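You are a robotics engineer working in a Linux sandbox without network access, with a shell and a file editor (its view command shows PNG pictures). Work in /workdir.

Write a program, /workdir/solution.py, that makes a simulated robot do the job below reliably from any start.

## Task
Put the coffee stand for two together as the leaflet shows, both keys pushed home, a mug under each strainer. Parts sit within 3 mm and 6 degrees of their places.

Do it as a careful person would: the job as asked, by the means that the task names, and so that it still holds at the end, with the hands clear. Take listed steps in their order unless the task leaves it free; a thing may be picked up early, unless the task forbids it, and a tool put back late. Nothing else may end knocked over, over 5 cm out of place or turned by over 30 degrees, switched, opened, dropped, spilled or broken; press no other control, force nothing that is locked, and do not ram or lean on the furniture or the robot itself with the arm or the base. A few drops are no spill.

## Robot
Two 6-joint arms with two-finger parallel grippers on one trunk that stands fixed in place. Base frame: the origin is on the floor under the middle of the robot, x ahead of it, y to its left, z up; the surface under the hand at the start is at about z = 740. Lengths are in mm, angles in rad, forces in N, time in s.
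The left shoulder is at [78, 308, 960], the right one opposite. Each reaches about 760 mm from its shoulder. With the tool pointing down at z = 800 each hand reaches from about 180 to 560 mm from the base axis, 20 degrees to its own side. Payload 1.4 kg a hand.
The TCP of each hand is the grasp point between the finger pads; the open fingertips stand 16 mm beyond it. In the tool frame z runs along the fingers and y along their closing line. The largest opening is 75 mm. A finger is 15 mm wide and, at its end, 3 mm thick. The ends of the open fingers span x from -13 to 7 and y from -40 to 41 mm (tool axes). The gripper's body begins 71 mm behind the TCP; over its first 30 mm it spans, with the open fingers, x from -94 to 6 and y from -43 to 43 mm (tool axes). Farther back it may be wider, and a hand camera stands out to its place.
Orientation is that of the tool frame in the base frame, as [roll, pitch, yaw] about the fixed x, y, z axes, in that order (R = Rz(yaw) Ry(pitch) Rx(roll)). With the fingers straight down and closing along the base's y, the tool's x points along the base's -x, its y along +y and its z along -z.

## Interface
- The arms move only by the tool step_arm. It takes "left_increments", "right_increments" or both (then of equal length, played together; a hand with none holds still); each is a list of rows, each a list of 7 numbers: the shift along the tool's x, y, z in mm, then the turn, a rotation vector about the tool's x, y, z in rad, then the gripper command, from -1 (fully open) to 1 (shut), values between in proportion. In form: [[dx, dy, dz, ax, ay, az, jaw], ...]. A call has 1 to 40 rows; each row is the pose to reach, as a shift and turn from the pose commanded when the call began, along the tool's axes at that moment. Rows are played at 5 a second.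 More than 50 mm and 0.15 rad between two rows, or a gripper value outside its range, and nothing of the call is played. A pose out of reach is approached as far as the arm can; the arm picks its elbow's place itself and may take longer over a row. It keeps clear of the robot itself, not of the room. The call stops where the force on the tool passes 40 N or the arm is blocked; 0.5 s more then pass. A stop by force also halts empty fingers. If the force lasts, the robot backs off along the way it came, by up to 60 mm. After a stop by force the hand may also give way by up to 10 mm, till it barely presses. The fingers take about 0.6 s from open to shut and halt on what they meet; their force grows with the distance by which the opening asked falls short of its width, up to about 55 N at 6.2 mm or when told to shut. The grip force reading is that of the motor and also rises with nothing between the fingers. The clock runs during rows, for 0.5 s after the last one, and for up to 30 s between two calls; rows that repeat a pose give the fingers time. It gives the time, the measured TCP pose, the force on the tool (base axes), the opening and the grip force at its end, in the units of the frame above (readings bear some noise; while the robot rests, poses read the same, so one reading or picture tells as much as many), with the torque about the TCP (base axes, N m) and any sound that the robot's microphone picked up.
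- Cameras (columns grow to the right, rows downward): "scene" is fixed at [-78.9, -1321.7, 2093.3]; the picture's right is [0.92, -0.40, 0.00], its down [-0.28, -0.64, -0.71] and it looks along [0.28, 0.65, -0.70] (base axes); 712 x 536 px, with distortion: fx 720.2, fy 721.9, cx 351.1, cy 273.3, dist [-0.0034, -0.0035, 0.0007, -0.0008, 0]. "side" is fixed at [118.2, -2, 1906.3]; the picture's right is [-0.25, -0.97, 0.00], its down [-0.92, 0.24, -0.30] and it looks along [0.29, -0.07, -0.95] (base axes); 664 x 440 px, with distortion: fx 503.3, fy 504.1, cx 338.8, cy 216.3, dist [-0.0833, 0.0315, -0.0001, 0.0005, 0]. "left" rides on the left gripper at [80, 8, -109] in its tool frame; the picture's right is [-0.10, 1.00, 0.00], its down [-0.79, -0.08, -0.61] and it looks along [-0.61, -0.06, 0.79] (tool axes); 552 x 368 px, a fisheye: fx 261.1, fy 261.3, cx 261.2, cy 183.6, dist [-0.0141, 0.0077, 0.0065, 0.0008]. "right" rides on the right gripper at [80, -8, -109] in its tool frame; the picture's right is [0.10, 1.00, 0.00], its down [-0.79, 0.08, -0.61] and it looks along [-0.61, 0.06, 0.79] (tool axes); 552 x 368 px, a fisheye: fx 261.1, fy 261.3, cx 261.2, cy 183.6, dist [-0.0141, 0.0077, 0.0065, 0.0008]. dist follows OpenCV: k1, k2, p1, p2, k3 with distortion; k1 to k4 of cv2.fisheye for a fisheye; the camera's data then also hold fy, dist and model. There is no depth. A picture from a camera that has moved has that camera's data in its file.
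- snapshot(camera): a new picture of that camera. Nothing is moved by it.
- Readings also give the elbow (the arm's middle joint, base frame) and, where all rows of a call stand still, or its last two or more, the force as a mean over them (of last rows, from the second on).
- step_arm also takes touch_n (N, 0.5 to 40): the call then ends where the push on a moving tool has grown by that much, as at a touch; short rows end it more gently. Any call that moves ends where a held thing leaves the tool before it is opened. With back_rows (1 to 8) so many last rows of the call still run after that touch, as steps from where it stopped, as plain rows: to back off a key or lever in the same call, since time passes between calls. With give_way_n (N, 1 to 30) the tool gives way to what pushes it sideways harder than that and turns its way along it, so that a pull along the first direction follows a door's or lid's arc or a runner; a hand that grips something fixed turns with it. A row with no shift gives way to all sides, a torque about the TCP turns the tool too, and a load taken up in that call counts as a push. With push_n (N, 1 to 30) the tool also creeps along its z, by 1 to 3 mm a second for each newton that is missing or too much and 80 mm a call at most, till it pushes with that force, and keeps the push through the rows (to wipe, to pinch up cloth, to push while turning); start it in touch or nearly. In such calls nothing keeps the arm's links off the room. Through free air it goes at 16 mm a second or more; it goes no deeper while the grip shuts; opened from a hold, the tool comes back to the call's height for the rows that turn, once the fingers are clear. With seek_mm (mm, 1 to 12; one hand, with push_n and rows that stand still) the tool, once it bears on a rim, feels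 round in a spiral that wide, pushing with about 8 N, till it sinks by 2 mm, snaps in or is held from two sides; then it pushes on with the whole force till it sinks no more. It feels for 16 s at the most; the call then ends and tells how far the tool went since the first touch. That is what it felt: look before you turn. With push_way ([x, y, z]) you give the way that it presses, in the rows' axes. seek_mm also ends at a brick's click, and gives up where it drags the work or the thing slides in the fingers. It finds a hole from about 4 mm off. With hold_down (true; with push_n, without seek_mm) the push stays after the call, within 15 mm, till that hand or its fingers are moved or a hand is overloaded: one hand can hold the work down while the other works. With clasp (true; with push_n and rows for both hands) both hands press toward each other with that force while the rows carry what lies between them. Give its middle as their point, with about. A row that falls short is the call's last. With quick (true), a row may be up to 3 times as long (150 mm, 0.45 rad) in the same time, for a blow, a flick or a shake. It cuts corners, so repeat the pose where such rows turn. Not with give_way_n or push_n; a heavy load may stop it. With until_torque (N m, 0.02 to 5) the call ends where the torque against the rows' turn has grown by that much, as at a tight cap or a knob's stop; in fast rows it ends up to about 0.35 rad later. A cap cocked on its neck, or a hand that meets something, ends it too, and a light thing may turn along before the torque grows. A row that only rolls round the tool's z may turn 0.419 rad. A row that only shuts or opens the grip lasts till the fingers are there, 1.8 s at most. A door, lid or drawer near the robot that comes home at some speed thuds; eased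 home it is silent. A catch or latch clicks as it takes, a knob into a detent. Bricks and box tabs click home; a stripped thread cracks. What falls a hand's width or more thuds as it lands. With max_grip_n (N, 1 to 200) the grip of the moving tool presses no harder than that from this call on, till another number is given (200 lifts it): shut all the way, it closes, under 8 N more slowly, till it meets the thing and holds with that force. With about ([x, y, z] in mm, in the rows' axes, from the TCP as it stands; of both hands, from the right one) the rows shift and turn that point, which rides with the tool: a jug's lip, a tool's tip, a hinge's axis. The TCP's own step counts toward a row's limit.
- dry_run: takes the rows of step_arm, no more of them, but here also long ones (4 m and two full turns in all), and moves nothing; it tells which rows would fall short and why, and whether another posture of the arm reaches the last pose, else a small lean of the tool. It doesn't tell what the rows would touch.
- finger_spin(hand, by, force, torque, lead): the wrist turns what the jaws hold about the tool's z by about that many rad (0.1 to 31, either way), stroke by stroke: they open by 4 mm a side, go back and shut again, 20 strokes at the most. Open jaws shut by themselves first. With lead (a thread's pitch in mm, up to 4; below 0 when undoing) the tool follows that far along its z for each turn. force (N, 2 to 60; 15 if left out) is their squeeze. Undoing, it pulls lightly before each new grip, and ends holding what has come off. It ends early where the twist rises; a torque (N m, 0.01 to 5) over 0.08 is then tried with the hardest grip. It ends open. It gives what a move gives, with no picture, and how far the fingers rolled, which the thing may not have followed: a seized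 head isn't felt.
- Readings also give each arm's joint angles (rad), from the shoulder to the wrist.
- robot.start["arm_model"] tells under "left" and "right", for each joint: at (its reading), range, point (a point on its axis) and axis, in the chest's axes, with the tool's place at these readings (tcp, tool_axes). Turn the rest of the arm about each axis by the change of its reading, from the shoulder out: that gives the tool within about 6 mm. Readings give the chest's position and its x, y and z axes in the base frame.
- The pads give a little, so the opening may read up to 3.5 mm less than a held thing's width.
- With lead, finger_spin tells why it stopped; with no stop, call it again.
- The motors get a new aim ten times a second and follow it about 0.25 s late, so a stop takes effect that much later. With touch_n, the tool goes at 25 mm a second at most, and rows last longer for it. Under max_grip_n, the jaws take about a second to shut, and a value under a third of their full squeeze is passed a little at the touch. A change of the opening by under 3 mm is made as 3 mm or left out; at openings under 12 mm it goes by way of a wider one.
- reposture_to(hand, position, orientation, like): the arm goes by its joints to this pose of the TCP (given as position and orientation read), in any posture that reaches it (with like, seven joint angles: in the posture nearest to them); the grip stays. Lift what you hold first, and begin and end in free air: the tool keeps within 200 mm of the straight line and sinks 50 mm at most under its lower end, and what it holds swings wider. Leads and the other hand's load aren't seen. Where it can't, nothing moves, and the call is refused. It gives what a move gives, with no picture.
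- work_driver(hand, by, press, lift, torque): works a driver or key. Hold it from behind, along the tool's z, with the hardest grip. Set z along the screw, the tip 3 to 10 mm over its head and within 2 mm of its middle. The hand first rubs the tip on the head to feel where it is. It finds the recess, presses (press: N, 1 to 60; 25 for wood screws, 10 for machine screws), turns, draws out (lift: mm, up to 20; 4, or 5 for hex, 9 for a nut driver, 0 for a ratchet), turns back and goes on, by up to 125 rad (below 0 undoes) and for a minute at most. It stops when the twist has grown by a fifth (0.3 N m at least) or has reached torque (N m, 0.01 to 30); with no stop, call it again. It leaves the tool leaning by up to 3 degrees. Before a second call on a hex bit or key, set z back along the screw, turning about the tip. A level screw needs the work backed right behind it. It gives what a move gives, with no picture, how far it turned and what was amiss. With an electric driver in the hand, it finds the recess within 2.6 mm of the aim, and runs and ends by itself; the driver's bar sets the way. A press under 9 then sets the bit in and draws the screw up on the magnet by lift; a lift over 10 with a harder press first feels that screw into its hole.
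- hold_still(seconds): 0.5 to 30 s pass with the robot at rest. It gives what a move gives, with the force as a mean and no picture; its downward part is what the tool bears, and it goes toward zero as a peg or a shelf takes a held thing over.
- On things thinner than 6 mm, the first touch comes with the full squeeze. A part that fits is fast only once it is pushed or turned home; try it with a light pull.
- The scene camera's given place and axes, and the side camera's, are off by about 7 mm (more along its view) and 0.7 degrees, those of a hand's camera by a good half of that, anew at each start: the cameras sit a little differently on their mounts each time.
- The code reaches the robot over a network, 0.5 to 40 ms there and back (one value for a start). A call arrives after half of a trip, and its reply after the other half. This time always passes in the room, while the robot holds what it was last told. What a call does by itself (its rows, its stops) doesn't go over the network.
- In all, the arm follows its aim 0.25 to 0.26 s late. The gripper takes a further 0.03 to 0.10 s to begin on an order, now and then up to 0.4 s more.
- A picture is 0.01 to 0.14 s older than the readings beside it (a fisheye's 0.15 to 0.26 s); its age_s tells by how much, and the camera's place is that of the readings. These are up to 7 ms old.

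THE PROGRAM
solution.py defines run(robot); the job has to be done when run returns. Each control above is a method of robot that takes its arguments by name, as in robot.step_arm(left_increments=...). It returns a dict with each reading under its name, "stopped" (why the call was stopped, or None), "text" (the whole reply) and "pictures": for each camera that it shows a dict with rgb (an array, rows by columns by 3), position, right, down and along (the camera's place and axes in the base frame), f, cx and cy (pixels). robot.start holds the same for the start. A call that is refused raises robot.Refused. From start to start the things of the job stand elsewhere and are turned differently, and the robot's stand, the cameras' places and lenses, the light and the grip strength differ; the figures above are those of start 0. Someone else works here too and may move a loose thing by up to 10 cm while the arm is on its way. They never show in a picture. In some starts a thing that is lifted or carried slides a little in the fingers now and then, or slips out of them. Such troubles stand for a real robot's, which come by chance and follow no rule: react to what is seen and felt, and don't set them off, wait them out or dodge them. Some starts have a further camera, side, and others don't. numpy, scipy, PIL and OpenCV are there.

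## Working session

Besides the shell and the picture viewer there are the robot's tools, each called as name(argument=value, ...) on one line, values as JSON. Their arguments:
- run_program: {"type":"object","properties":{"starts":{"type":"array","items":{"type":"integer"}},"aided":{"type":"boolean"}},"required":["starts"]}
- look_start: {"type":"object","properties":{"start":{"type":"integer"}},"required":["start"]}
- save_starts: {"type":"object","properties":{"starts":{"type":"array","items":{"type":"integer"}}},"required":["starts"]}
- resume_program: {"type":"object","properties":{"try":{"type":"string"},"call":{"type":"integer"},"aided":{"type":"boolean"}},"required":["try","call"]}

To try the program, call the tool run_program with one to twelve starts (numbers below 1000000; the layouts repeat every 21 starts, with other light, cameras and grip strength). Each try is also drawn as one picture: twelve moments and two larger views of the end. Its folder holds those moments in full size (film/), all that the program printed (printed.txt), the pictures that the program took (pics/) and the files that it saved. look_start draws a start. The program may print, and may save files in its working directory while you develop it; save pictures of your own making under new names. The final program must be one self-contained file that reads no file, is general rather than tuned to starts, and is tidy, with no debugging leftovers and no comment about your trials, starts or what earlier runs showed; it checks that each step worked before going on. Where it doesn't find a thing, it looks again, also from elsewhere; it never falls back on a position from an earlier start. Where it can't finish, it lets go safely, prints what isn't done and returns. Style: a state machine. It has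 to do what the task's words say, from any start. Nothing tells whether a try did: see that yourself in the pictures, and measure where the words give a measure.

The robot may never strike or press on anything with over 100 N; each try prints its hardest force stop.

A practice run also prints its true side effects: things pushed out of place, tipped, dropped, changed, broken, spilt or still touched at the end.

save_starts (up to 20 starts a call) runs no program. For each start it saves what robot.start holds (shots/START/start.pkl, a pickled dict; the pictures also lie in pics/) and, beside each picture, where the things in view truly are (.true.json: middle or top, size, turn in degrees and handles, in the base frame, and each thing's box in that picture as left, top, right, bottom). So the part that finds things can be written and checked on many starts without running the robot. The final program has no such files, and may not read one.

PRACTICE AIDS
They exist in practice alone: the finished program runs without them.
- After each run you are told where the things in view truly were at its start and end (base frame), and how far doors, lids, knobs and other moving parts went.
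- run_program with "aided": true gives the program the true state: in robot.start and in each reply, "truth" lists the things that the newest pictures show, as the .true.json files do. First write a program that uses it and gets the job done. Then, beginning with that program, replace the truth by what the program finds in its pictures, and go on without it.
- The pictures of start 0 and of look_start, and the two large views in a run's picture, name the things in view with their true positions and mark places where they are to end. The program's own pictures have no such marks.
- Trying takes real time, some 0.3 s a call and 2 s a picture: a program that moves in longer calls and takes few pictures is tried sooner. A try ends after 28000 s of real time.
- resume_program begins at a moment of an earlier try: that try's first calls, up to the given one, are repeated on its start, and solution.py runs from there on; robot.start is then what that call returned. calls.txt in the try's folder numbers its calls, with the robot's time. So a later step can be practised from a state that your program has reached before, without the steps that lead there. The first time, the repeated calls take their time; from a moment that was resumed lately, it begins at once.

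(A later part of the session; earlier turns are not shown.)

```bash
cd /workdir; head -c 29000 src/m_machine.py
```

```text
# -------------------------------------------------------------------------------------------- state machine

@dataclass(eq=False)
class Seat:
    """A place on the stand, in the frame of the base, with the part that is fitted there and the goes it took."""
    kind: Kind
    local: np.ndarray
    part: Thing = None
    goes: int = 0


class Assembly:
    """The state machine. Each state is a method that does one step, checks it and gives the next state."""
    PATIENCE = 14  # troubles in a row

    def __init__(self, robot):
        self.robot, self.world = robot, World(robot.start)
        self.arms = {hand: Arm(robot, self.world, hand) for hand in HANDS}
        self.seats = [Seat(KINDS[name], local) for name, places in STEPS for local in places]
        self.base, self.leaflet = self.world.add("base", BASE), self.world.add("leaflet", LEAFLET)
        for seat in sorted(self.seats, key=lambda seat: -seat.kind.shape.radius * (seat.kind.name != "strainer")):
            self.world.add(seat.kind.name, seat.kind.shape)
        self.part = self.move = self.seat = None
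        self.avoided, self.readied, self.troubles = [], [], 0

    def run(self, state=None):
        state = state or self.survey
        while state:
            try:
                state = self.enter(state)
            except (Trouble, self.robot.Refused) as trouble:
                print("Trouble:", trouble)
                self.troubles += 1
                state = self.recover if self.troubles < self.PATIENCE else self.give_up

    def enter(self, state):
        return state()

    # Seats.

    def open_seats(self, name=None):
        return [seat for seat in self.seats if not seat.part and name in (None, seat.kind.name)]

    def place(self, seat):
        """The pose of a seat, going by the part that bears it."""
        hosts = [other for other in self.seats if other.part and other.kind.name == seat.kind.host]
        if not hosts:
            return self.base.pose @ seat.local
        host = min(hosts, key=lambda other: apart(other.local, seat.local)[0])
        return host.part.pose @ inverse(host.local) @ seat.local

    def misfit(self, part, goal):
        """How far a part is from a pose, in mm and degrees, leaving out the turns that don't change it."""
        distances, angles = apart(goal @ part.kind.twins, part.pose)
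        if len(part.kind.twins) > 2:
            angles = np.degrees(np.arccos([min(1, goal[:3, Z] @ part.pose[:3, Z])]))
        return distances.min(), angles.min()

    # Looking.

    def look(self, camera, fingers=False):
        """Takes a picture, learns from it, and searches it for the things that are missing."""
        world = self.world
        if camera in HANDS:
            self.arms[camera].rest()
        view = View(self.robot.snapshot(camera=camera)["pictures"][camera], world.cameras[camera])
        if fingers:
            world.observe(view, world.limbs[camera].fingers)
        view.fits = world.observe(view, [thing for thing in world.present() if thing.shape.clear])
        for thing, fit in view.fits.items():
            if thing.status == "loose":
                world.judge(view, thing, fit)
        world.map_table(view)
        for thing in world.things:
            if thing.status == "missing":
                world.find(view, thing, thing.kind.rests if thing.kind else SAME, 0.42)
        return view

    def sees(self, view, thing):
        return bool(view) and thing in view.fits and view.fits[thing].quality > GOOD_FIT

    def fixed_cameras(self):
        return sorted(set(self.world.cameras) - set(HANDS), reverse=True)

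    def scene(self, hand, *ignored):
        limbs = self.world.limbs
        things = [thing for thing in self.world.present() if thing not in ignored and thing is not limbs[hand].held]
        scene = Scene(things, limbs[OTHER[hand]].balls())
        if not self.world.named("rack"):
            scene.floor = TABLE + 125
        return scene

    def park(self, hand):
        side = 1 if hand == "left" else -1
        goal = pointing(WAIST[hand] + [140, side * 190, 60], side * 55, 20)
        if apart(self.world.limbs[hand].pose, goal)[0] > 30:
            self.arms[hand].travel(goal, self.scene(hand))

    def watch(self, hand, points, beside=None):
        """Brings a free hand's camera to where it shows some points well, and looks. Gives the view, or None."""
        arm = self.arms[hand]
        for goal in vantages(self.world, hand, self.scene(hand), points, beside)[:3]:
            try:
                arm.travel(goal, self.scene(hand))
                arm.set_gap(75)
                return self.look(hand)
            except Trouble as trouble:
                print("No view:", trouble)
        return None

    def watch_with_either(self, points, beside=None):
        for hand in sorted(HANDS, key=lambda hand: length(points.mean(0) - WAIST[hand])):
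            if not self.world.limbs[hand].held:
                if not self.world.limbs[OTHER[hand]].held:
                    self.park(OTHER[hand])
                view = self.watch(hand, points, beside)
                if view:
                    return view
        return None

    def measure_held(self, share=1.0):
        """Sees how the part sits in the fingers."""
        self.world.loosen(self.part, share)
        if not self.sees(self.look(self.world.holder(self.part).hand), self.part):
            raise Trouble(f"the {self.part.name} doesn't show well in the fingers")

    # Planning.

    def plan(self, part):
        """Plans a part's next move. One that isn't due yet is only moved if it would be hard to take later."""
        seats = self.open_seats(part.name)
        goals = np.array([self.place(seat) for seat in seats]) @ pose(part.kind.short * unit(part.kind.entry))
        before = list(itertools.takewhile(lambda seat: seat not in seats, self.open_seats()))
        self.part, self.move = part, None
        for leeway in (0, 1):
            scene = Scene([thing for thing in self.world.present() if thing is not part])
            scene.leeway = leeway
            planner, stops = Planner(self.world, part, scene, self.avoided), self.world.stops(part)
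            scene.shapes += [(seat.kind.shape, self.place(seat)) for seat in before]
            later = Planner(self.world, part, scene, self.avoided).plan(goals, stops) if before else None
            if later and later.cost < 7 and part.status == "loose":
                return None
            self.move = planner.plan(goals, stops, stop_first=bool(before))
            if later and part.status == "loose" and not (self.move and self.move.cost < later.cost - 1):
                return None
            if self.move:
                self.seat = seats[apart(goals, self.move.goal)[0].argmin()]
                break
        return self.move

    def tool_for(self, placed):
        """The pose of the tool that puts the held part at a pose."""
        return placed @ inverse(self.part.frame.local)

    def goal(self, back=0.0):
        """The pose of the tool that has the held part so far from where the hand is to leave it in its seat."""
        kind, seat = self.part.kind, self.place(self.seat)
        twin = kind.twins[apart(seat @ kind.twins, self.move.goal)[1].argmin()]
        rise = 1.5 + max(0, back - kind.engagement - 7) / 2.5 if kind.name == "key" else 0
        return self.tool_for(seat @ twin @ pose((kind.short + back) * unit(kind.entry)) @ shift(z=rise))

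    # Taking and leaving.

    def way_out(self, hand, grasp, placed):
        """The pose from which an open hand comes in for a grasp, or to which it leaves."""
        tool, scene = placed @ grasp.tools, self.scene(hand, self.part)
        scene.leeway = 1
        cost, chosen = exit_costs(self.world.limbs[hand].linkage, scene, tool[None], grasp[None])
        return tool @ pose(EXITS[chosen[0] if np.isfinite(cost[0]) else grasp.exits.argmax()])

    def close_in(self, hand, grasp, target):
        """Comes up to a grasp on a target, looks at the part once more, and shuts the fingers."""
        arm, part = self.arms[hand], self.part
        arm.set_gap(min(grasp.openings, arm.limb.gap + 0.3))
        for _ in range(3):
            expected = target()
            arm.travel(self.way_out(hand, grasp, expected), self.scene(hand))
            arm.set_gap(grasp.openings)
            seen = self.sees(self.look(hand), part)
            distance, angle = apart(expected, target())
            if not seen or part.status == "missing" or distance > 25 or angle > 25:
                raise Trouble(f"the {part.name} isn't where it was")
            if distance < 6 and angle < 6:
                break
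        tool, start = target() @ grasp.tools, self.way_out(hand, grasp, target())
        arm.nudge(start)
        arm.glide(between(start, tool, 0.55))
        arm.settle(between(start, tool, 0.55), 1.5, way=unit((tool - start)[:3, 3]))
        arm.glide(tool, 7)
        arm.settle(tool, 1.2)
        arm.set_gap(0)

    def take(self, hand, grasp):
        limb, part = self.world.limbs[hand], self.part
        self.close_in(hand, grasp, lambda: part.pose)
        if not -5 < limb.gap - grasp.widths < 7 or limb.gap < 1:
            self.leave(hand, grasp)
            part.frame.shake(spread((5, 5, 0.5), (1, 1, 8)), part.shape.middle)
            raise Trouble(f"the fingers don't hold the {part.name}")
        self.world.hold(limb, part, grasp)

    def leave(self, hand, grasp):
        """Opens the fingers from a grasp and draws the hand away."""
        arm = self.arms[hand]
        way_out = self.way_out(hand, grasp, arm.limb.pose @ inverse(grasp.tools))
        arm.set_gap(grasp.openings)
        arm.glide(between(arm.limb.pose, way_out, 0.4), 7)
        arm.glide(way_out, 20)

    def let_go(self, status, local, sigmas, parent=None):
        """Leaves the held part, which is then taken to be near a pose."""
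        part, limb = self.part, self.world.holder(self.part)
        grasp = replace(limb.grasp, tools=inverse(part.frame.local))
        limb.unload()
        part.put(status, local, sigmas, parent)
        self.leave(limb.hand, grasp)

    # States.

    def survey(self):
        """Finds the things with the fixed cameras, and relates the hands' cameras to them."""
        for hand in HANDS:
            self.park(hand)
        for camera in self.fixed_cameras():
            self.look(camera)
        middle = np.mean([thing.pose[:3, 3] for thing in self.world.present()] or [(500, 0, TABLE)], 0)
        for hand in HANDS:
            toward = middle - WAIST[hand]
            yaw = np.degrees(np.arctan2(toward[Y], toward[X]))
            for swing, roll in ((0, 0), (-20 * np.sign(yaw), 60 * np.sign(yaw))):
                goal = pose(WAIST[hand]) @ turn(Z, yaw + swing) @ pointing((290, 0, 10), 0, 0, roll)
                self.arms[hand].travel(goal, self.scene(hand))
                self.look(hand, fingers=True)
            self.park(hand)
        return self.locate

    def locate(self):
        """Looks from ever new places until every thing is found and has been seen from near by."""
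        world, visited = self.world, [np.zeros(2)]
        for _ in range(40):
            doubtful = [thing for thing in world.things if thing.status == "loose" and not thing.confirmed]
            missing = [thing for thing in world.things if thing.status == "missing"]
            if set(doubtful) - {self.leaflet}:
                thing = next(thing for thing in doubtful if thing is not self.leaflet)
                thing.looks += 1
                visited.append(thing.pose[:2, 3])
                seen = self.watch_with_either(thing.points)
                thing.confirmed |= thing.status == "loose" and (not seen or thing.looks > 2)
            elif missing:
                world.guess_strainer()
                spots = [hint[:3, 3] for thing in missing for hint in thing.hints]
                spots = [spot for spot in spots if cdist([spot[:2]], visited).min() > 30]
                if not spots:
                    table = PLAN[cv2.erode(world.table, np.ones((25, 25))) > 0]
                    spots = [np.r_[table[cdist(table, visited).min(1).argmax()], TABLE]]
                visited.append(spots[0][:2])
                self.watch_with_either(spots[0][None])
            else:
                if not world.named("rack"):
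                    world.add_fixtures()
                return self.choose
        print("Not found:", ", ".join(thing.name for thing in world.things if thing.status == "missing"))
        return self.give_up

    def choose(self):
        """Picks the next part in the leaflet's order and plans its first move."""
        world = self.world
        for hand in HANDS:
            self.park(hand)
        self.look(self.fixed_cameras()[0])
        if any(thing.status == "missing" or thing.kind and not thing.confirmed for thing in world.things):
            return self.locate
        if not self.open_seats():
            return self.inspect
        name = self.open_seats()[0].kind.name
        for part in world.named("board") + world.named("key") if name == "post" else ():
            if part.status == "loose" and part not in self.readied:
                if self.plan(part):
                    return self.fetch
                self.readied.append(part)
        parts = [part for part in world.named(name) if part.status == "loose"]
        parts.sort(key=lambda part: (part is not self.part, cdist([part.pose[:3, 3]], list(WAIST.values())).min()))
        for part in parts:
            if self.plan(part):
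                return self.fetch
        for part in parts:
            part.confirmed, part.looks = False, 0
        self.troubles += 2
        raise Trouble(f"no way to bring a {name} to its place")

    def fetch(self):
        """Takes the part and lifts it."""
        arm, lift = self.arms[self.move.hand], self.world.lift(self.part)
        self.park(OTHER[arm.hand])
        self.take(arm.hand, self.move.grasp)
        clear = shift(z=lift) @ arm.limb.pose
        arm.glide(clear, 9)
        arm.settle(clear, 5, self.part.frame.local[:3, 3])
        return self.carry

    def carry(self):
        """Sees how the part sits in the fingers, and plans from there."""
        self.measure_held()
        if not self.plan(self.part):
            raise Trouble(f"no way on with the {self.part.name}")
        return {"seat": self.bring, "stop": self.set_down, "hand": self.hand_over}[self.move.ending]

    def set_down(self):
        """Puts the part down at a stop, to take it anew."""
        arm, part, goal = self.arms[self.move.hand], self.part, self.move.goal
        lift = self.world.lift(part)
        self.park(OTHER[arm.hand])
        arm.travel(shift(z=lift + 8) @ self.tool_for(goal), self.scene(arm.hand))
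        self.measure_held()
        arm.settle(shift(z=lift) @ self.tool_for(goal), 1.5)
        arm.glide(shift(z=11) @ self.tool_for(goal))
        if arm.press(self.tool_for(goal), np.array([0, 0, -1.0]), 11) > 8:
            arm.glide(shift(z=lift) @ self.tool_for(goal))
            raise Trouble(f"the {part.name} meets something on its way down")
        self.let_go("loose", goal, spread((3, 3, 0.5), (0.5, 0.5, 4)))
        self.look(arm.hand)
        due = part.name == self.open_seats()[0].kind.name
        return self.fetch if due and part.status == "loose" and self.plan(part) else self.choose

    def hand_over(self):
        """Passes the part to the other hand."""
        move, part = self.move, self.part
        giver, taker = self.arms[move.hand], self.arms[OTHER[move.hand]]
        self.park(taker.hand)
        giver.travel(move.goal @ move.grasp.tools, self.scene(giver.hand))
        giver.settle(move.goal @ move.grasp.tools, 3)
        self.measure_held()
        self.take(taker.hand, move.taker)
        self.leave(giver.hand, move.grasp)
        self.park(giver.hand)
        return self.carry

    def bring(self):
        """Brings the part up to its seat and looks at both, with the other hand's camera too where they fit snugly."""
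        arm, part = self.arms[self.move.hand], self.part
        entry = length(part.kind.entry)
        self.park(OTHER[arm.hand])
        arm.travel(self.goal(entry + 8), self.scene(arm.hand))
        arm.settle(self.goal(entry), 2)
        self.measure_held()
        if part.kind.snug:
            way = -part.pose[:3, :3] @ unit(part.kind.entry)
            nose = part.points[part.points @ way > (part.points @ way).max() - 22]
            self.watch(OTHER[arm.hand], loft(nose, nose + 0.4 * entry * way), arm.limb.camera.pose[:3, 3])
        return self.insert

    def insert(self):
        """Lines the part up with its seat and presses it in; if it lands on the rim, it feels for the hole."""
        arm, part, kind = self.arms[self.move.hand], self.part, self.part.kind
        way, nose = unit((self.goal() - self.goal(1))[:3, 3]), part.frame.local[:3, 3]
        for back in (kind.engagement + 7, 5, 5):
            arm.glide(self.goal(back), 8)
            arm.settle(self.goal(back), 0.7, nose, way)
            lead = 18 if kind.snug and not kind.short else 11
            short = arm.press(self.goal(), way, lead, (kind.engagement - 6) * kind.snug, -5 * (not kind.short))
            if kind.snug and short > 3 + 2 * bool(kind.short):
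                arm.feel(way)
                short = (self.goal() - arm.limb.pose)[:3, 3] @ way
            if short > 3 + 2 * bool(kind.short):
                break
            self.measure_held(0.4)
            distance, angle = self.misfit(part, self.goal() @ part.frame.local)
            if distance < 5 and angle < 6 if kind.snug else distance < 1.5 and angle < 2.5:
                return self.release
            if kind.snug:
                break
        else:
            return self.release
        arm.glide(self.goal(length(kind.entry)), 8)
        raise Trouble(f"the {part.name} doesn't go into its seat")

    def release(self):
        """Lets go of the part in its seat."""
        self.seat.goes += 1
        self.let_go("fitted", inverse(self.base.pose) @ self.part.pose, spread(1.5, 2), self.base.frame)
        self.base.frame.shake(spread((1, 1, 0), (0, 0, 0.4)))
        return self.drive if self.part.kind.short else self.check

    def drive(self):
        """Pushes a key home by pinching its head against the tenon, which leaves the stand where it is."""
        part, seat, options = self.part, self.seat, []
        for hand in HANDS:
            linkage, scene = self.world.limbs[hand].linkage, Scene([t for t in self.world.present() if t is not part])
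            scene.leeway, tools = 1, self.place(seat) @ KEY_PINCHES.tools
            costs = np.maximum(posture_costs(linkage, scene, tools, hand_balls(hand, KEY_PINCHES.openings)),
                               exit_costs(linkage, scene, tools, KEY_PINCHES)[0]) + KEY_PINCHES.costs
            options.append((costs.min() + 0.5 * (hand != self.move.hand), hand, KEY_PINCHES[costs.argmin()]))
        cost, hand, pinch = min(options, key=lambda option: option[0])
        if not np.isfinite(cost):
            raise Trouble("no way to push the key home")
        self.park(OTHER[hand])
        for _ in range(3):
            self.close_in(hand, pinch, lambda: self.place(seat))
            gap = self.world.limbs[hand].gap
            self.leave(hand, pinch)
            pushed = seat.local @ shift(x=min(0, pinch.widths - gap) if 24 < gap < 42 else -5)
            part.put("fitted", pushed, spread((1 if 24 < gap < 42 else 5, 0.5, 0.5), 1), self.base.frame)
            if 24 < gap < 29.3:
                break
            pinch = replace(pinch, tools=shift(z=2 if gap > 42 else -2 if gap < 24 else 0) @ pinch.tools)
        self.move.hand = hand
        return self.check

    def check(self):
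        """Measures how the part sits, from more than one side unless its seat guides it, and has it redone if need be."""
        part, seat = self.part, self.seat
        limits = np.array((3.0, 4.0) if part.kind.snug or len(part.kind.twins) > 2 else (2.0, 4.0))
        limits = np.maximum(limits, (2.8, 5.5)) if seat.goes > 2 else limits
        view, sights = self.look(self.move.hand), 0
        for _ in range(3):
            sights += self.sees(view, part)
            if sights >= 2 - part.kind.snug and (self.misfit(part, self.place(seat)) < limits).all():
                break
            view = self.watch_with_either(part.points, view.frame.pose[:3, 3] if view else None)
        if not sights:
            part.lose(self.place(seat))
            raise Trouble(f"the {part.name} isn't in its seat")
        if not (self.misfit(part, self.place(seat)) < limits).all():
            if not (part.kind.short and (self.misfit(part, self.place(seat)) < np.array((25, 10))).all()):
                part.status = "loose"
            raise Trouble(f"the {part.name} sits badly")
        if part.kind.snug:
            part.put("fitted", seat.local, spread(0.5, 0.15), self.base.frame)
        seat.part, self.avoided, self.troubles = part, [], 0
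        return self.choose

    def recover(self):
        """After a trouble: goes on with a part that is still in the fingers, or else looks for it anew."""
        part, limb = self.part, self.world.holder(self.part) if self.part else None
        if self.move:
            self.avoided.append((self.move.hand, self.move.grasp.tools))
        if limb and self.arms[limb.hand].grips():
            return self.carry
        if limb:
            limb.unload()
            part.lose(*[self.place(seat) for seat in self.open_seats(part.name)])
        elif part and part.status == "fitted" and not self.seat.part:
            return self.drive if part.kind.short else self.check
        elif part and part.status == "loose":
            part.confirmed, part.looks = False, 0
        return self.choose if self.world.named("rack") else self.survey

    def inspect(self):
        """Looks the finished stand over from both sides."""
        for seat in self.seats:
            seat.part.frame.shake(spread(0.5, 0.3) if seat.kind.snug else spread((1.5, 1.5, 0.5), (0.7, 0.7, 2)))
        points = loft(*[seat.part.points for seat in self.seats])
        for hand in HANDS:
            self.watch(hand, points)
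            self.park(hand)
        for seat in self.seats:
            distance, angle = self.misfit(seat.part, self.place(seat))
            print(f"{seat.kind.name}: {distance:.1f} mm and {angle:.1f} degrees from its place")
        return None

    def give_up(self):
        print("Not done:", ", ".join(seat.kind.name for seat in self.open_seats()))
        return None


def run(robot):
    Assembly(robot).run()
```

```bash
cd /workdir; tail -c +29001 src/m_machine.py
```

```text
(no output)
```

```bash
cd /workdir; cat src/a_geometry.py src/b_shapes.py
```

```text
"""Puts the coffee stand for two together, in the order that its leaflet shows.

The parts are known by their shapes. Their outlines are fitted to the pictures, and a Kalman filter draws from
these fits where the parts are and how far the arms and cameras are off their readings. A planner picks the
grasps, with a set-down or a hand-over where one grasp can't take a part to its place. A state machine carries
the plan out and checks every step. Lengths are in mm; poses are 4 x 4 matrices, often in stacks.
"""
import itertools
from dataclasses import dataclass, replace
from functools import cached_property

import cv2
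import numpy as np
from scipy.sparse.csgraph import dijkstra
from scipy.spatial import ConvexHull
from scipy.spatial.distance import cdist
from scipy.spatial.transform import Rotation

HANDS = ("left", "right")
OTHER = {"left": "right", "right": "left"}
TABLE = 740.0
X, Y, Z = 0, 1, 2
RANDOM = np.random.default_rng(0)


# ---------------------------------------------------------------------------------------------------- poses

def pose(place=(0, 0, 0), axes=np.eye(3)):
    place, axes = np.asarray(place, float), np.asarray(axes, float)
    matrix = np.zeros(np.broadcast_shapes(place.shape[:-1], axes.shape[:-2]) + (4, 4))
    matrix[..., :3, :3], matrix[..., :3, 3], matrix[..., 3, 3] = axes, place, 1
    return matrix


def rotation(axis, angle):
    i, j = (axis + 1) % 3, (axis + 2) % 3
    matrix = np.zeros(np.shape(angle) + (3, 3))
    matrix[..., axis, axis] = 1
    matrix[..., i, i] = matrix[..., j, j] = np.cos(angle)
    matrix[..., j, i], matrix[..., i, j] = np.sin(angle), -np.sin(angle)
    return matrix


def shift(x=0, y=0, z=0):
    return pose(np.stack(np.broadcast_arrays(x, y, z), -1))


def turn(axis, degrees):
    return pose(axes=rotation(axis, np.radians(degrees)))


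def inverse(matrix):
    axes = matrix[..., :3, :3].swapaxes(-1, -2)
    return pose(-(axes @ matrix[..., :3, 3:])[..., 0], axes)


def carry(matrix, points):
    """The points as each pose of the stack places them."""
    return np.asarray(points, float) @ matrix[..., :3, :3].swapaxes(-1, -2) + matrix[..., None, :3, 3]


def from_twist(twist):
    twist = np.array(twist, float)
    return pose(twist[..., :3], Rotation.from_rotvec(twist[..., 3:]).as_matrix())


def to_twist(matrix):
    return np.concatenate([matrix[..., :3, 3], Rotation.from_matrix(matrix[..., :3, :3]).as_rotvec()], -1)


def adjoint(matrix):
    """Turns a small twist about a frame's own axes into one about the base frame's."""
    axes, result = matrix[:3, :3], np.zeros((6, 6))
    result[:3, :3] = result[3:, 3:] = axes
    result[:3, 3:] = np.cross(matrix[:3, 3], axes.T).T
    return result


def apart(first, second):
    """The distance and the angle, in degrees, between two poses."""
    step = inverse(first) @ second
    cosine = (np.trace(step[..., :3, :3], axis1=-2, axis2=-1) - 1) / 2
    return length(step[..., :3, 3]), np.degrees(np.arccos(cosine.clip(-1, 1)))


def length(vectors):
    return np.linalg.norm(vectors, axis=-1)


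def unit(vectors):
    return vectors / np.maximum(length(vectors), 1e-9)[..., None]


def spread(millimetres, degrees):
    return np.r_[np.broadcast_to(millimetres, 3), np.radians(np.broadcast_to(degrees, 3))]


def grid(*ranges):
    return [values.ravel() for values in np.meshgrid(*ranges, indexing="ij")]


def flat(poses):
    return poses.reshape(-1, 4, 4)


# ----------------------------------------------------------------------------------------------------- arms

WAIST = {"left": np.array([60.0, 300, 960]), "right": np.array([60.0, -300, 960])}
LOWEST = np.array([-2.5, -1.536, 0.24, -1.536, -1.536, -2.059])
HIGHEST = np.array([2.5, 2.059, 3.054, 1.536, 1.536, 2.059])
SHOULDER, UPPER_ARM, FOREARM, WRIST_LINK = 20.0, 264.0, np.array([245.0, 0, 60]), 74.0
FLANGE = np.array([[0, 0, 1.0], [0, 1, 0], [-1, 0, 0]])
WRIST_TO_TCP = np.array([44, 0, 166.3])


def forward(hand, angles):
    """The tool's pose at these joint angles, and a point on each joint's axis with that axis."""
    waist, shoulder, elbow, pitch, yaw, roll = np.moveaxis(angles, -1, 0)
    plane = rotation(Z, waist)
    at_shoulder = WAIST[hand] + SHOULDER * plane[..., X]
    at_elbow = at_shoulder + UPPER_ARM * (plane @ rotation(Y, shoulder))[..., Z]
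    at_pitch = at_elbow + plane @ rotation(Y, shoulder + elbow - np.pi / 2) @ FOREARM
    link = plane @ rotation(Y, shoulder + elbow + pitch - np.pi / 2)
    at_wrist = at_pitch + WRIST_LINK * link[..., X]
    axes = link @ rotation(Z, yaw) @ rotation(X, roll) @ FLANGE
    points = [np.broadcast_to(WAIST[hand], at_wrist.shape), at_shoulder, at_elbow, at_pitch, at_wrist, at_wrist]
    directions = [plane[..., Z], plane[..., Y], plane[..., Y], plane[..., Y], link[..., Z], axes[..., Z]]
    return pose(at_wrist + axes @ WRIST_TO_TCP, axes), np.stack(points, -2), np.stack(directions, -2)


def backward(hand, tools, offset=0):
    """The joint angles for these tool poses, and the room left to the nearest limit (below 0: out of reach)."""
    wrist = tools[..., :3, 3] - tools[..., :3, :3] @ WRIST_TO_TCP - WAIST[hand]
    waist = np.arctan2(wrist[..., Y], wrist[..., X])
    axes = rotation(Z, -waist) @ tools[..., :3, :3] @ FLANGE.T
    slope = np.arctan2(-axes[..., 2, 0], axes[..., 0, 0])
    yaw, roll = np.arcsin(axes[..., 1, 0].clip(-1, 1)), np.arctan2(-axes[..., 1, 2], axes[..., 1, 1])
    out = length(wrist[..., :2]) - SHOULDER - WRIST_LINK * np.cos(slope)
    up = wrist[..., Z] + WRIST_LINK * np.sin(slope)
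    span, forearm = np.hypot(out, up), length(FOREARM)
    bend = np.arccos(((span ** 2 - UPPER_ARM ** 2 - forearm ** 2) / (2 * UPPER_ARM * forearm)).clip(-1, 1))
    shoulder = np.arctan2(out, up) - np.arctan2(forearm * np.sin(bend), UPPER_ARM + forearm * np.cos(bend))
    elbow = bend + np.arctan2(FOREARM[Z], FOREARM[X])
    angles = np.stack([waist, shoulder, elbow, slope - shoulder - elbow + np.pi / 2, yaw, roll], -1)
    room = np.minimum(angles - offset - LOWEST, HIGHEST - angles + offset)
    room[..., 2] = np.minimum(room[..., 2], (UPPER_ARM + forearm - span) / 60)
    return angles, room.min(-1)


def gravity_torques(points, directions, tool, load):
    """The torque, in N m, that the links and a load (kg, place) put on each joint."""
    masses = [(1.3, (points[1] + points[2]) / 2, 2), (1.0, (points[2] + points[3]) / 2, 3), (0.45, points[3], 3),
              (0.4, points[4], 4), (0.7, carry(tool, [[-40, 0, -110]])[0], 6), (*load, 6)]
    torques = np.zeros(6)
    for mass, place, joints in masses:
        torques[:joints] += (np.cross(place - points, [0, 0, -9.81e-3 * mass]) * directions).sum(1)[:joints]
    return torques


def pointing(place, yaw=0, pitch=0, roll=0):
    """The tool at a place: fingers down, swung up by pitch toward the direction yaw, and rolled about them."""
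    return pose(place) @ turn(Z, yaw) @ turn(Y, 180 - np.asarray(pitch)) @ turn(Z, roll)


# --------------------------------------------------------------------------------------------------- shapes

def oblong(half_x, half_y, z, x=0, y=0):
    return np.array([[x + a * half_x, y + b * half_y, z] for a, b in ((-1, -1), (1, -1), (1, 1), (-1, 1))], float)


def circle(radius, z, x=0, y=0, corners=40):
    angles = np.arange(corners) * 2 * np.pi / corners
    return np.c_[x + radius * np.cos(angles), y + radius * np.sin(angles), np.full(corners, z)]


def box(x, y, z):
    return np.array(list(itertools.product(x, y, z)), float)


def loft(*sections):
    return np.vstack(sections)


def rod(start, end, radius, corners=12):
    axis = unit(np.subtract(end, start).astype(float))
    across = unit(np.cross(axis, [0.6, 0.64, 0.48]))
    ring = circle(radius, 0, corners=corners)[:, :2] @ np.array([across, np.cross(axis, across)])
    return loft(ring + start, ring + end)


def faces(corners):
    return np.unique(ConvexHull(corners).equations.round(5), axis=0)


class Bore:
    """A hole that is cut from a rim into a shape, along a vector; it is blind or goes through."""

    def __init__(self, rim, way, through=True):
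        way = np.array(way, float)
        beyond = unit(way) * 200
        self.faces = faces(loft(rim - beyond, rim + way + beyond * through))
        self.rims = [(rim, -unit(way)), (rim + way, unit(way))][:1 + through]


class Shape:
    """Convex solids less some bores. Vague solids are in the way like the others, but show no clear edges."""

    def __init__(self, colour, solids, bores=(), vague=()):
        self.colour, self.solids, self.clear = colour, [*solids, *vague], len(solids)
        self.faces = [faces(corners) for corners in self.solids]
        self.bores = bores
        self.corners = np.vstack(self.solids)
        self.low, self.high = self.corners.min(0), self.corners.max(0)
        self.middle, self.radius = (self.low + self.high) / 2, length(self.high - self.low) / 2

    def creases(self):
        """Every edge: its ends, the normals of its two faces and the solid that it belongs to."""
        for index, corners in enumerate(self.solids):
            hull = ConvexHull(corners)
            for face, neighbours in enumerate(hull.neighbors):
                for corner, other in enumerate(neighbours):
                    normals = hull.equations[[face, other], :3]
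                    if other > face and normals[0] @ normals[1] < 0.99999:
                        yield *corners[np.delete(hull.simplices[face], corner)], *normals, index
        for bore in self.bores:
            for rim, normal in bore.rims:
                for start, end in zip(rim, np.roll(rim, 1, 0)):
                    yield start, end, normal, unit(np.cross(normal, start - end)) * np.sign(
                        np.cross(normal, start - end) @ (rim.mean(0) - start)), 0

    @cached_property
    def frame_work(self):
        """Points about 1.5 mm apart along all edges, each with its step, its two normals and its solid."""
        rows = []
        for start, end, first, second, solid in self.creases():
            count = max(1, round(length(end - start) / 1.5))
            step = (end - start) / count
            rows += [np.r_[start + (k + 0.5) * step, step, first, second, solid] for k in range(count)]
        rows = np.array(rows)
        for a, b in ((0.3, -0.15), (-0.15, 0.3)):
            rows = rows[self.distance(rows[:, :3] + a * rows[:, 6:9] + b * rows[:, 9:12]) > 0.05]
        return rows

    @cached_property
    def edges(self):
        return Edges(*np.hsplit(self.frame_work[self.frame_work[:, 12] < self.clear, :12], 4))

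    @cached_property
    def skin(self):
        """Balls of no size, about 12 mm apart, that stand for the shape in tests for collisions."""
        lattice = np.stack(grid(*[np.linspace(a, b, int((b - a) / 14) + 2) for a, b in zip(self.low, self.high)]), 1)
        points = loft(self.corners, self.frame_work[:, :3], lattice[self.distance(lattice) < 0.1])
        points = points[np.unique(np.round(points / 12), axis=0, return_index=True)[1]]
        return np.c_[points, np.zeros(len(points))]

    @cached_property
    def body(self):
        """Some points inside the first solid, whose colour the shape goes by."""
        points = RANDOM.uniform(self.solids[0].min(0), self.solids[0].max(0), (2000, 3))
        return points[self.distance(points) < -0.5][:40]

    def distance(self, points):
        """The signed distance of points from the shape; it errs on the short side."""
        def beyond(planes):
            return (points @ planes[:, :3].T + planes[:, 3]).max(-1)

        result = np.min([beyond(planes) for planes in self.faces], 0)
        for bore in self.bores:
            result = np.maximum(result, -beyond(bore.faces))
        return result

    def hides(self, eye, points, swell):
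        """Which points the shape, grown by swell, hides from the eye."""
        def passage(planes, growth):
            speed = (points - eye) @ planes[:, :3].T
            share = (growth - planes[:, :3] @ eye - planes[:, 3]) / np.where(speed == 0, 1e-12, speed)
            return np.where(speed < 0, share, 0).max(1), np.where(speed >= 0, share, 1).min(1)

        hidden = np.zeros(len(points), bool)
        gaps = [passage(bore.faces, -swell) for bore in self.bores]
        for planes in self.faces:
            enters, leaves = passage(planes, swell)
            blocked = enters < leaves
            for opens, closes in gaps:
                blocked &= (opens > enters) | (closes < leaves)
            hidden |= blocked
        return hidden


@dataclass
class Edges:
    points: np.ndarray
    steps: np.ndarray
    first: np.ndarray
    second: np.ndarray

    def __getitem__(self, chosen):
        return Edges(*(values[chosen] for values in vars(self).values()))

    def __len__(self):
        return len(self.points)

    def moved(self, by):
        axes = by[:3, :3].T
        return Edges(carry(by, self.points), self.steps @ axes, self.first @ axes, self.second @ axes)

    @staticmethod
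    def joined(parts):
        return Edges(*map(np.concatenate, zip(*[vars(part).values() for part in parts])))


# Colours against the table's, in logarithms (brightness, red to green, green to blue): in glare, in shade, scatter.
COLOURS = {
    "table": ((0.5, -0.05, -0.08), (-0.9, 0.09, 0.13), 0.03),
    "teak": ((-0.1, 0.14, -0.1), (-1.0, 0.34, 0.25), 0.045),
    "rosewood": ((-0.3, 0.1, -0.29), (-1.0, 0.55, -0.16), 0.05),
    "ebony": ((-0.7, 0.02, -0.26), (-1.6, 0.15, -0.08), 0.06),
    "clay": ((-0.1, 0.2, -0.15), (-1.1, 0.68, 0.4), 0.1),
    "red": ((-0.2, 0.65, -0.1), (-0.6, 1.15, 0.65), 0.16),
    "blue": ((-0.3, -0.2, -0.58), (-0.7, -0.7, -1.0), 0.1),
    "white": ((0.8, -0.17, -0.32), (-0.1, -0.12, -0.24), 0.04),
    "grey": ((-0.6, -0.18, -0.34), (-1.8, -0.17, -0.33), 0.04),
}

SIDES = (-1, 1)
CUP_X, POST_X, CREST_Y = 56.0, 125.0, 42.5
BASE = Shape(
    "rosewood", [box((-155, 155), (-70, 70), (0, 33))],
    [Bore(circle(36.5, 33, side * CUP_X), (0, 0, -5), through=False) for side in SIDES]
    + [Bore(oblong(6.3, 15.4, 33, side * POST_X), (0, 0, -21), through=False) for side in SIDES])
BOARD = Shape(
    "teak", [box((-105, 105), (-55, 55), (0, 14)), box((-158, 158), (-26, 26), (0, 14))],
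    [Bore(circle(37, 14, side * CUP_X), (0, 0, -14)) for side in SIDES]
    + [Bore(oblong(6.5, 15.5, 14, side * POST_X), (0, 0, -14)) for side in SIDES]
    + [Bore(oblong(10.5, 4.3, 14, 0, CREST_Y), (0, 0, -14))])
POST = Shape(
    "teak", [box((-9, 9), (-25, 25), (20, 195)), loft(oblong(5, 14, 0), oblong(6, 15, 1.7), oblong(6, 15, 20)),
             loft(oblong(6, 15, 195), oblong(6, 15, 231), oblong(4.2, 13, 234))],
    [Bore(np.array([[6, -4.3, 209], [6, 4.3, 209], [6, 4.3, 223], [6, -4.3, 223]]), (-12, 0, 0))])
KEY = Shape(
    "ebony", [box((-24, -8), (-9, 9), (0, 20)),
              loft(box((-8, 15.5), (-4, 4), (0, 12)), box([24], (-2.2, 2.2), (0, 7.3)))])
CREST = Shape(
    "red", [loft(*[box((-x, x), (-4, 4), [z]) for x, z in ((40, 16), (40, 38.7), (26, 56.5), (2, 64))]),
            box((-10, 10), (-4, 4), (0, 16))])
DISH = Shape("clay", [loft(circle(33.6, 0), circle(35, 16))], [Bore(circle(31.5, 16), (0, 0, -12), through=False)])
MUG = Shape(
    "blue", [loft(circle(27.2, 0), circle(27.5, 62)), rod((27, 0, 51), (44, 0, 49), 3),
             rod((47, 0, 47), (47, 0, 21), 3), rod((44, 0, 19), (27, 0, 15), 3)],
    [Bore(circle(25, 62), (0, 0, -59), through=False)])
STRAINER = Shape(
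    "white", [loft(circle(42, 75), circle(42, 78.4)), rod((0, -52, 84), (0, -86, 84), 6, 16)],
    [Bore(circle(31.6, 78.4), (0, 0, -3.4), through=False)],
    [loft(*[circle(r, z, corners=20) for r, z in ((33, 75), (28, 45), (19, 18), (7, 0))])])
RACK = Shape(
    "table", [], [Bore(circle(37, 102, side * 47.5), (0, 0, -12)) for side in SIDES],
    [box((-98, 98), (-47, 47), (90, 102)), box((-98, -86), (-47, 47), (0, 90)), box((86, 98), (-47, 47), (0, 90))])
HOLDER = Shape("table", [], [], [box((-45, 45), (5, 15), (0, 20)), box((-45, 45), (-15, -5), (0, 20)),
                                 box((-56, 56), (-15, 15), (0, 3.5))])
BATTENS = Shape("table", [], [], [box(x, (105, 205), (0, 11.5)) for x in ((-105, -95), (-18, 18), (95, 105))])
LEAFLET = Shape("white", [carry(turn(X, 60), box((-210, 210), (0, 297), (-2, 0)))])
TRUNK = Shape("grey", [], [], [box((-80, 165), (-425, 425), (790, 875)), rod((-50, 0, 865), (-50, 0, 1900), 45),
                               *[rod(waist - [0, 0, 95], waist + [0, 0, 30], 55) for waist in WAIST.values()]])

# A finger as cross-sections along the tool's z: z, its span in x, and its span outward from the pad.
FINGER = np.array([[15.9, -5.1, 5.5, 0.5, 3.3], [9, -9.5, 6.3, 0.1, 4.2], [0, -18.8, 5.9, 0.5, 5.7],
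                   [-18, -32.8, 7, 1.1, 9.1], [-38, -50.6, 6.9, 2.3, 18], [-50, -70, 7, 3, 22.7],
                   [-62, -90, 7, 2, 24.5]])
FINGERS = [Shape("grey", [loft(*[box(row[1:3], side * row[3:], row[:1]) for row in FINGER[k:k + 2]])
                          for k in range(len(FINGER) - 1)]) for side in SIDES]
PALM = Shape("grey", [box((-94, 8), (-50, 50), (-95, -57))])


def string(start, end, radius, count):
    """Balls (x, y, z, radius) in a row."""
    centres = np.linspace(start, end, count, axis=-2)
    return np.concatenate([centres, np.full(centres.shape[:-1] + (1,), float(radius))], -1)


def finger_balls(side):
    rows = []
    for z, count in ((14.5, 3), (9, 4), (2, 4), (-7, 4), (-18, 4), (-32, 4), (-46, 4), (-62, 4)):
        low, high, thick = (np.interp(-z, -FINGER[:, 0], FINGER[:, k]) for k in (1, 2, 4))
        radius, low, high = thick / 2, min(low, -7), max(high, 7)
        rows.append(string([low + radius, side * radius, z], [high - radius, side * radius, z], radius, count))
    return loft(*rows)


FINGER_BALLS = loft(*map(finger_balls, SIDES))
HAND_BALLS = loft(
    *[string([x, -28, -86], [x, 28, -86], 17, 4) for x in (-78, -44, -10)],
    string([-44, 0, -112], [-44, 0, -170], 33, 3), string([0, 0, -115], [60, 0, -117], 8, 4))
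CAMERA_BALL = {"left": [86, 8, -117, 18], "right": [86, -8, -117, 18]}


def hand_balls(hand, gap):
    """The gripper, for each opening, as balls in the tool's frame; its fingers come first."""
    balls = loft(FINGER_BALLS, HAND_BALLS, CAMERA_BALL[hand])
    outward = np.zeros_like(balls)
    outward[:len(FINGER_BALLS), Y] = np.sign(FINGER_BALLS[:, Y]) / 2
    return balls + np.multiply.outer(gap, outward)


def link_balls(points, directions):
    """The arm from its shoulder to its wrist as balls, given the joints' points and axes."""
    shoulder, elbow, pitch, wrist = np.moveaxis(points[..., 1:5, :], -2, 0)
    across, up = directions[..., 1, :], directions[..., 4, :]
    knuckle = elbow + 0.057 * (pitch - elbow) + 0.231 * np.cross(pitch - elbow, across)
    return np.concatenate([string(0.35 * shoulder + 0.65 * elbow, elbow, 42, 4), string(knuckle, pitch, 37, 7),
                           string(wrist, wrist + 70 * up, 40, 3)], -2)


def place_balls(poses, balls):
    centres = carry(poses, balls[..., :3])
    return np.concatenate([centres, np.broadcast_to(balls[..., 3:], centres.shape[:-1] + (1,))], -1)


def arm_balls(hand, angles, in_hand):
    """The balls that ride with the tool, then those of the links, at these joint angles."""
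    tool, points, directions = forward(hand, angles)
    return np.concatenate([place_balls(tool, in_hand), link_balls(points, directions)], -2)
```

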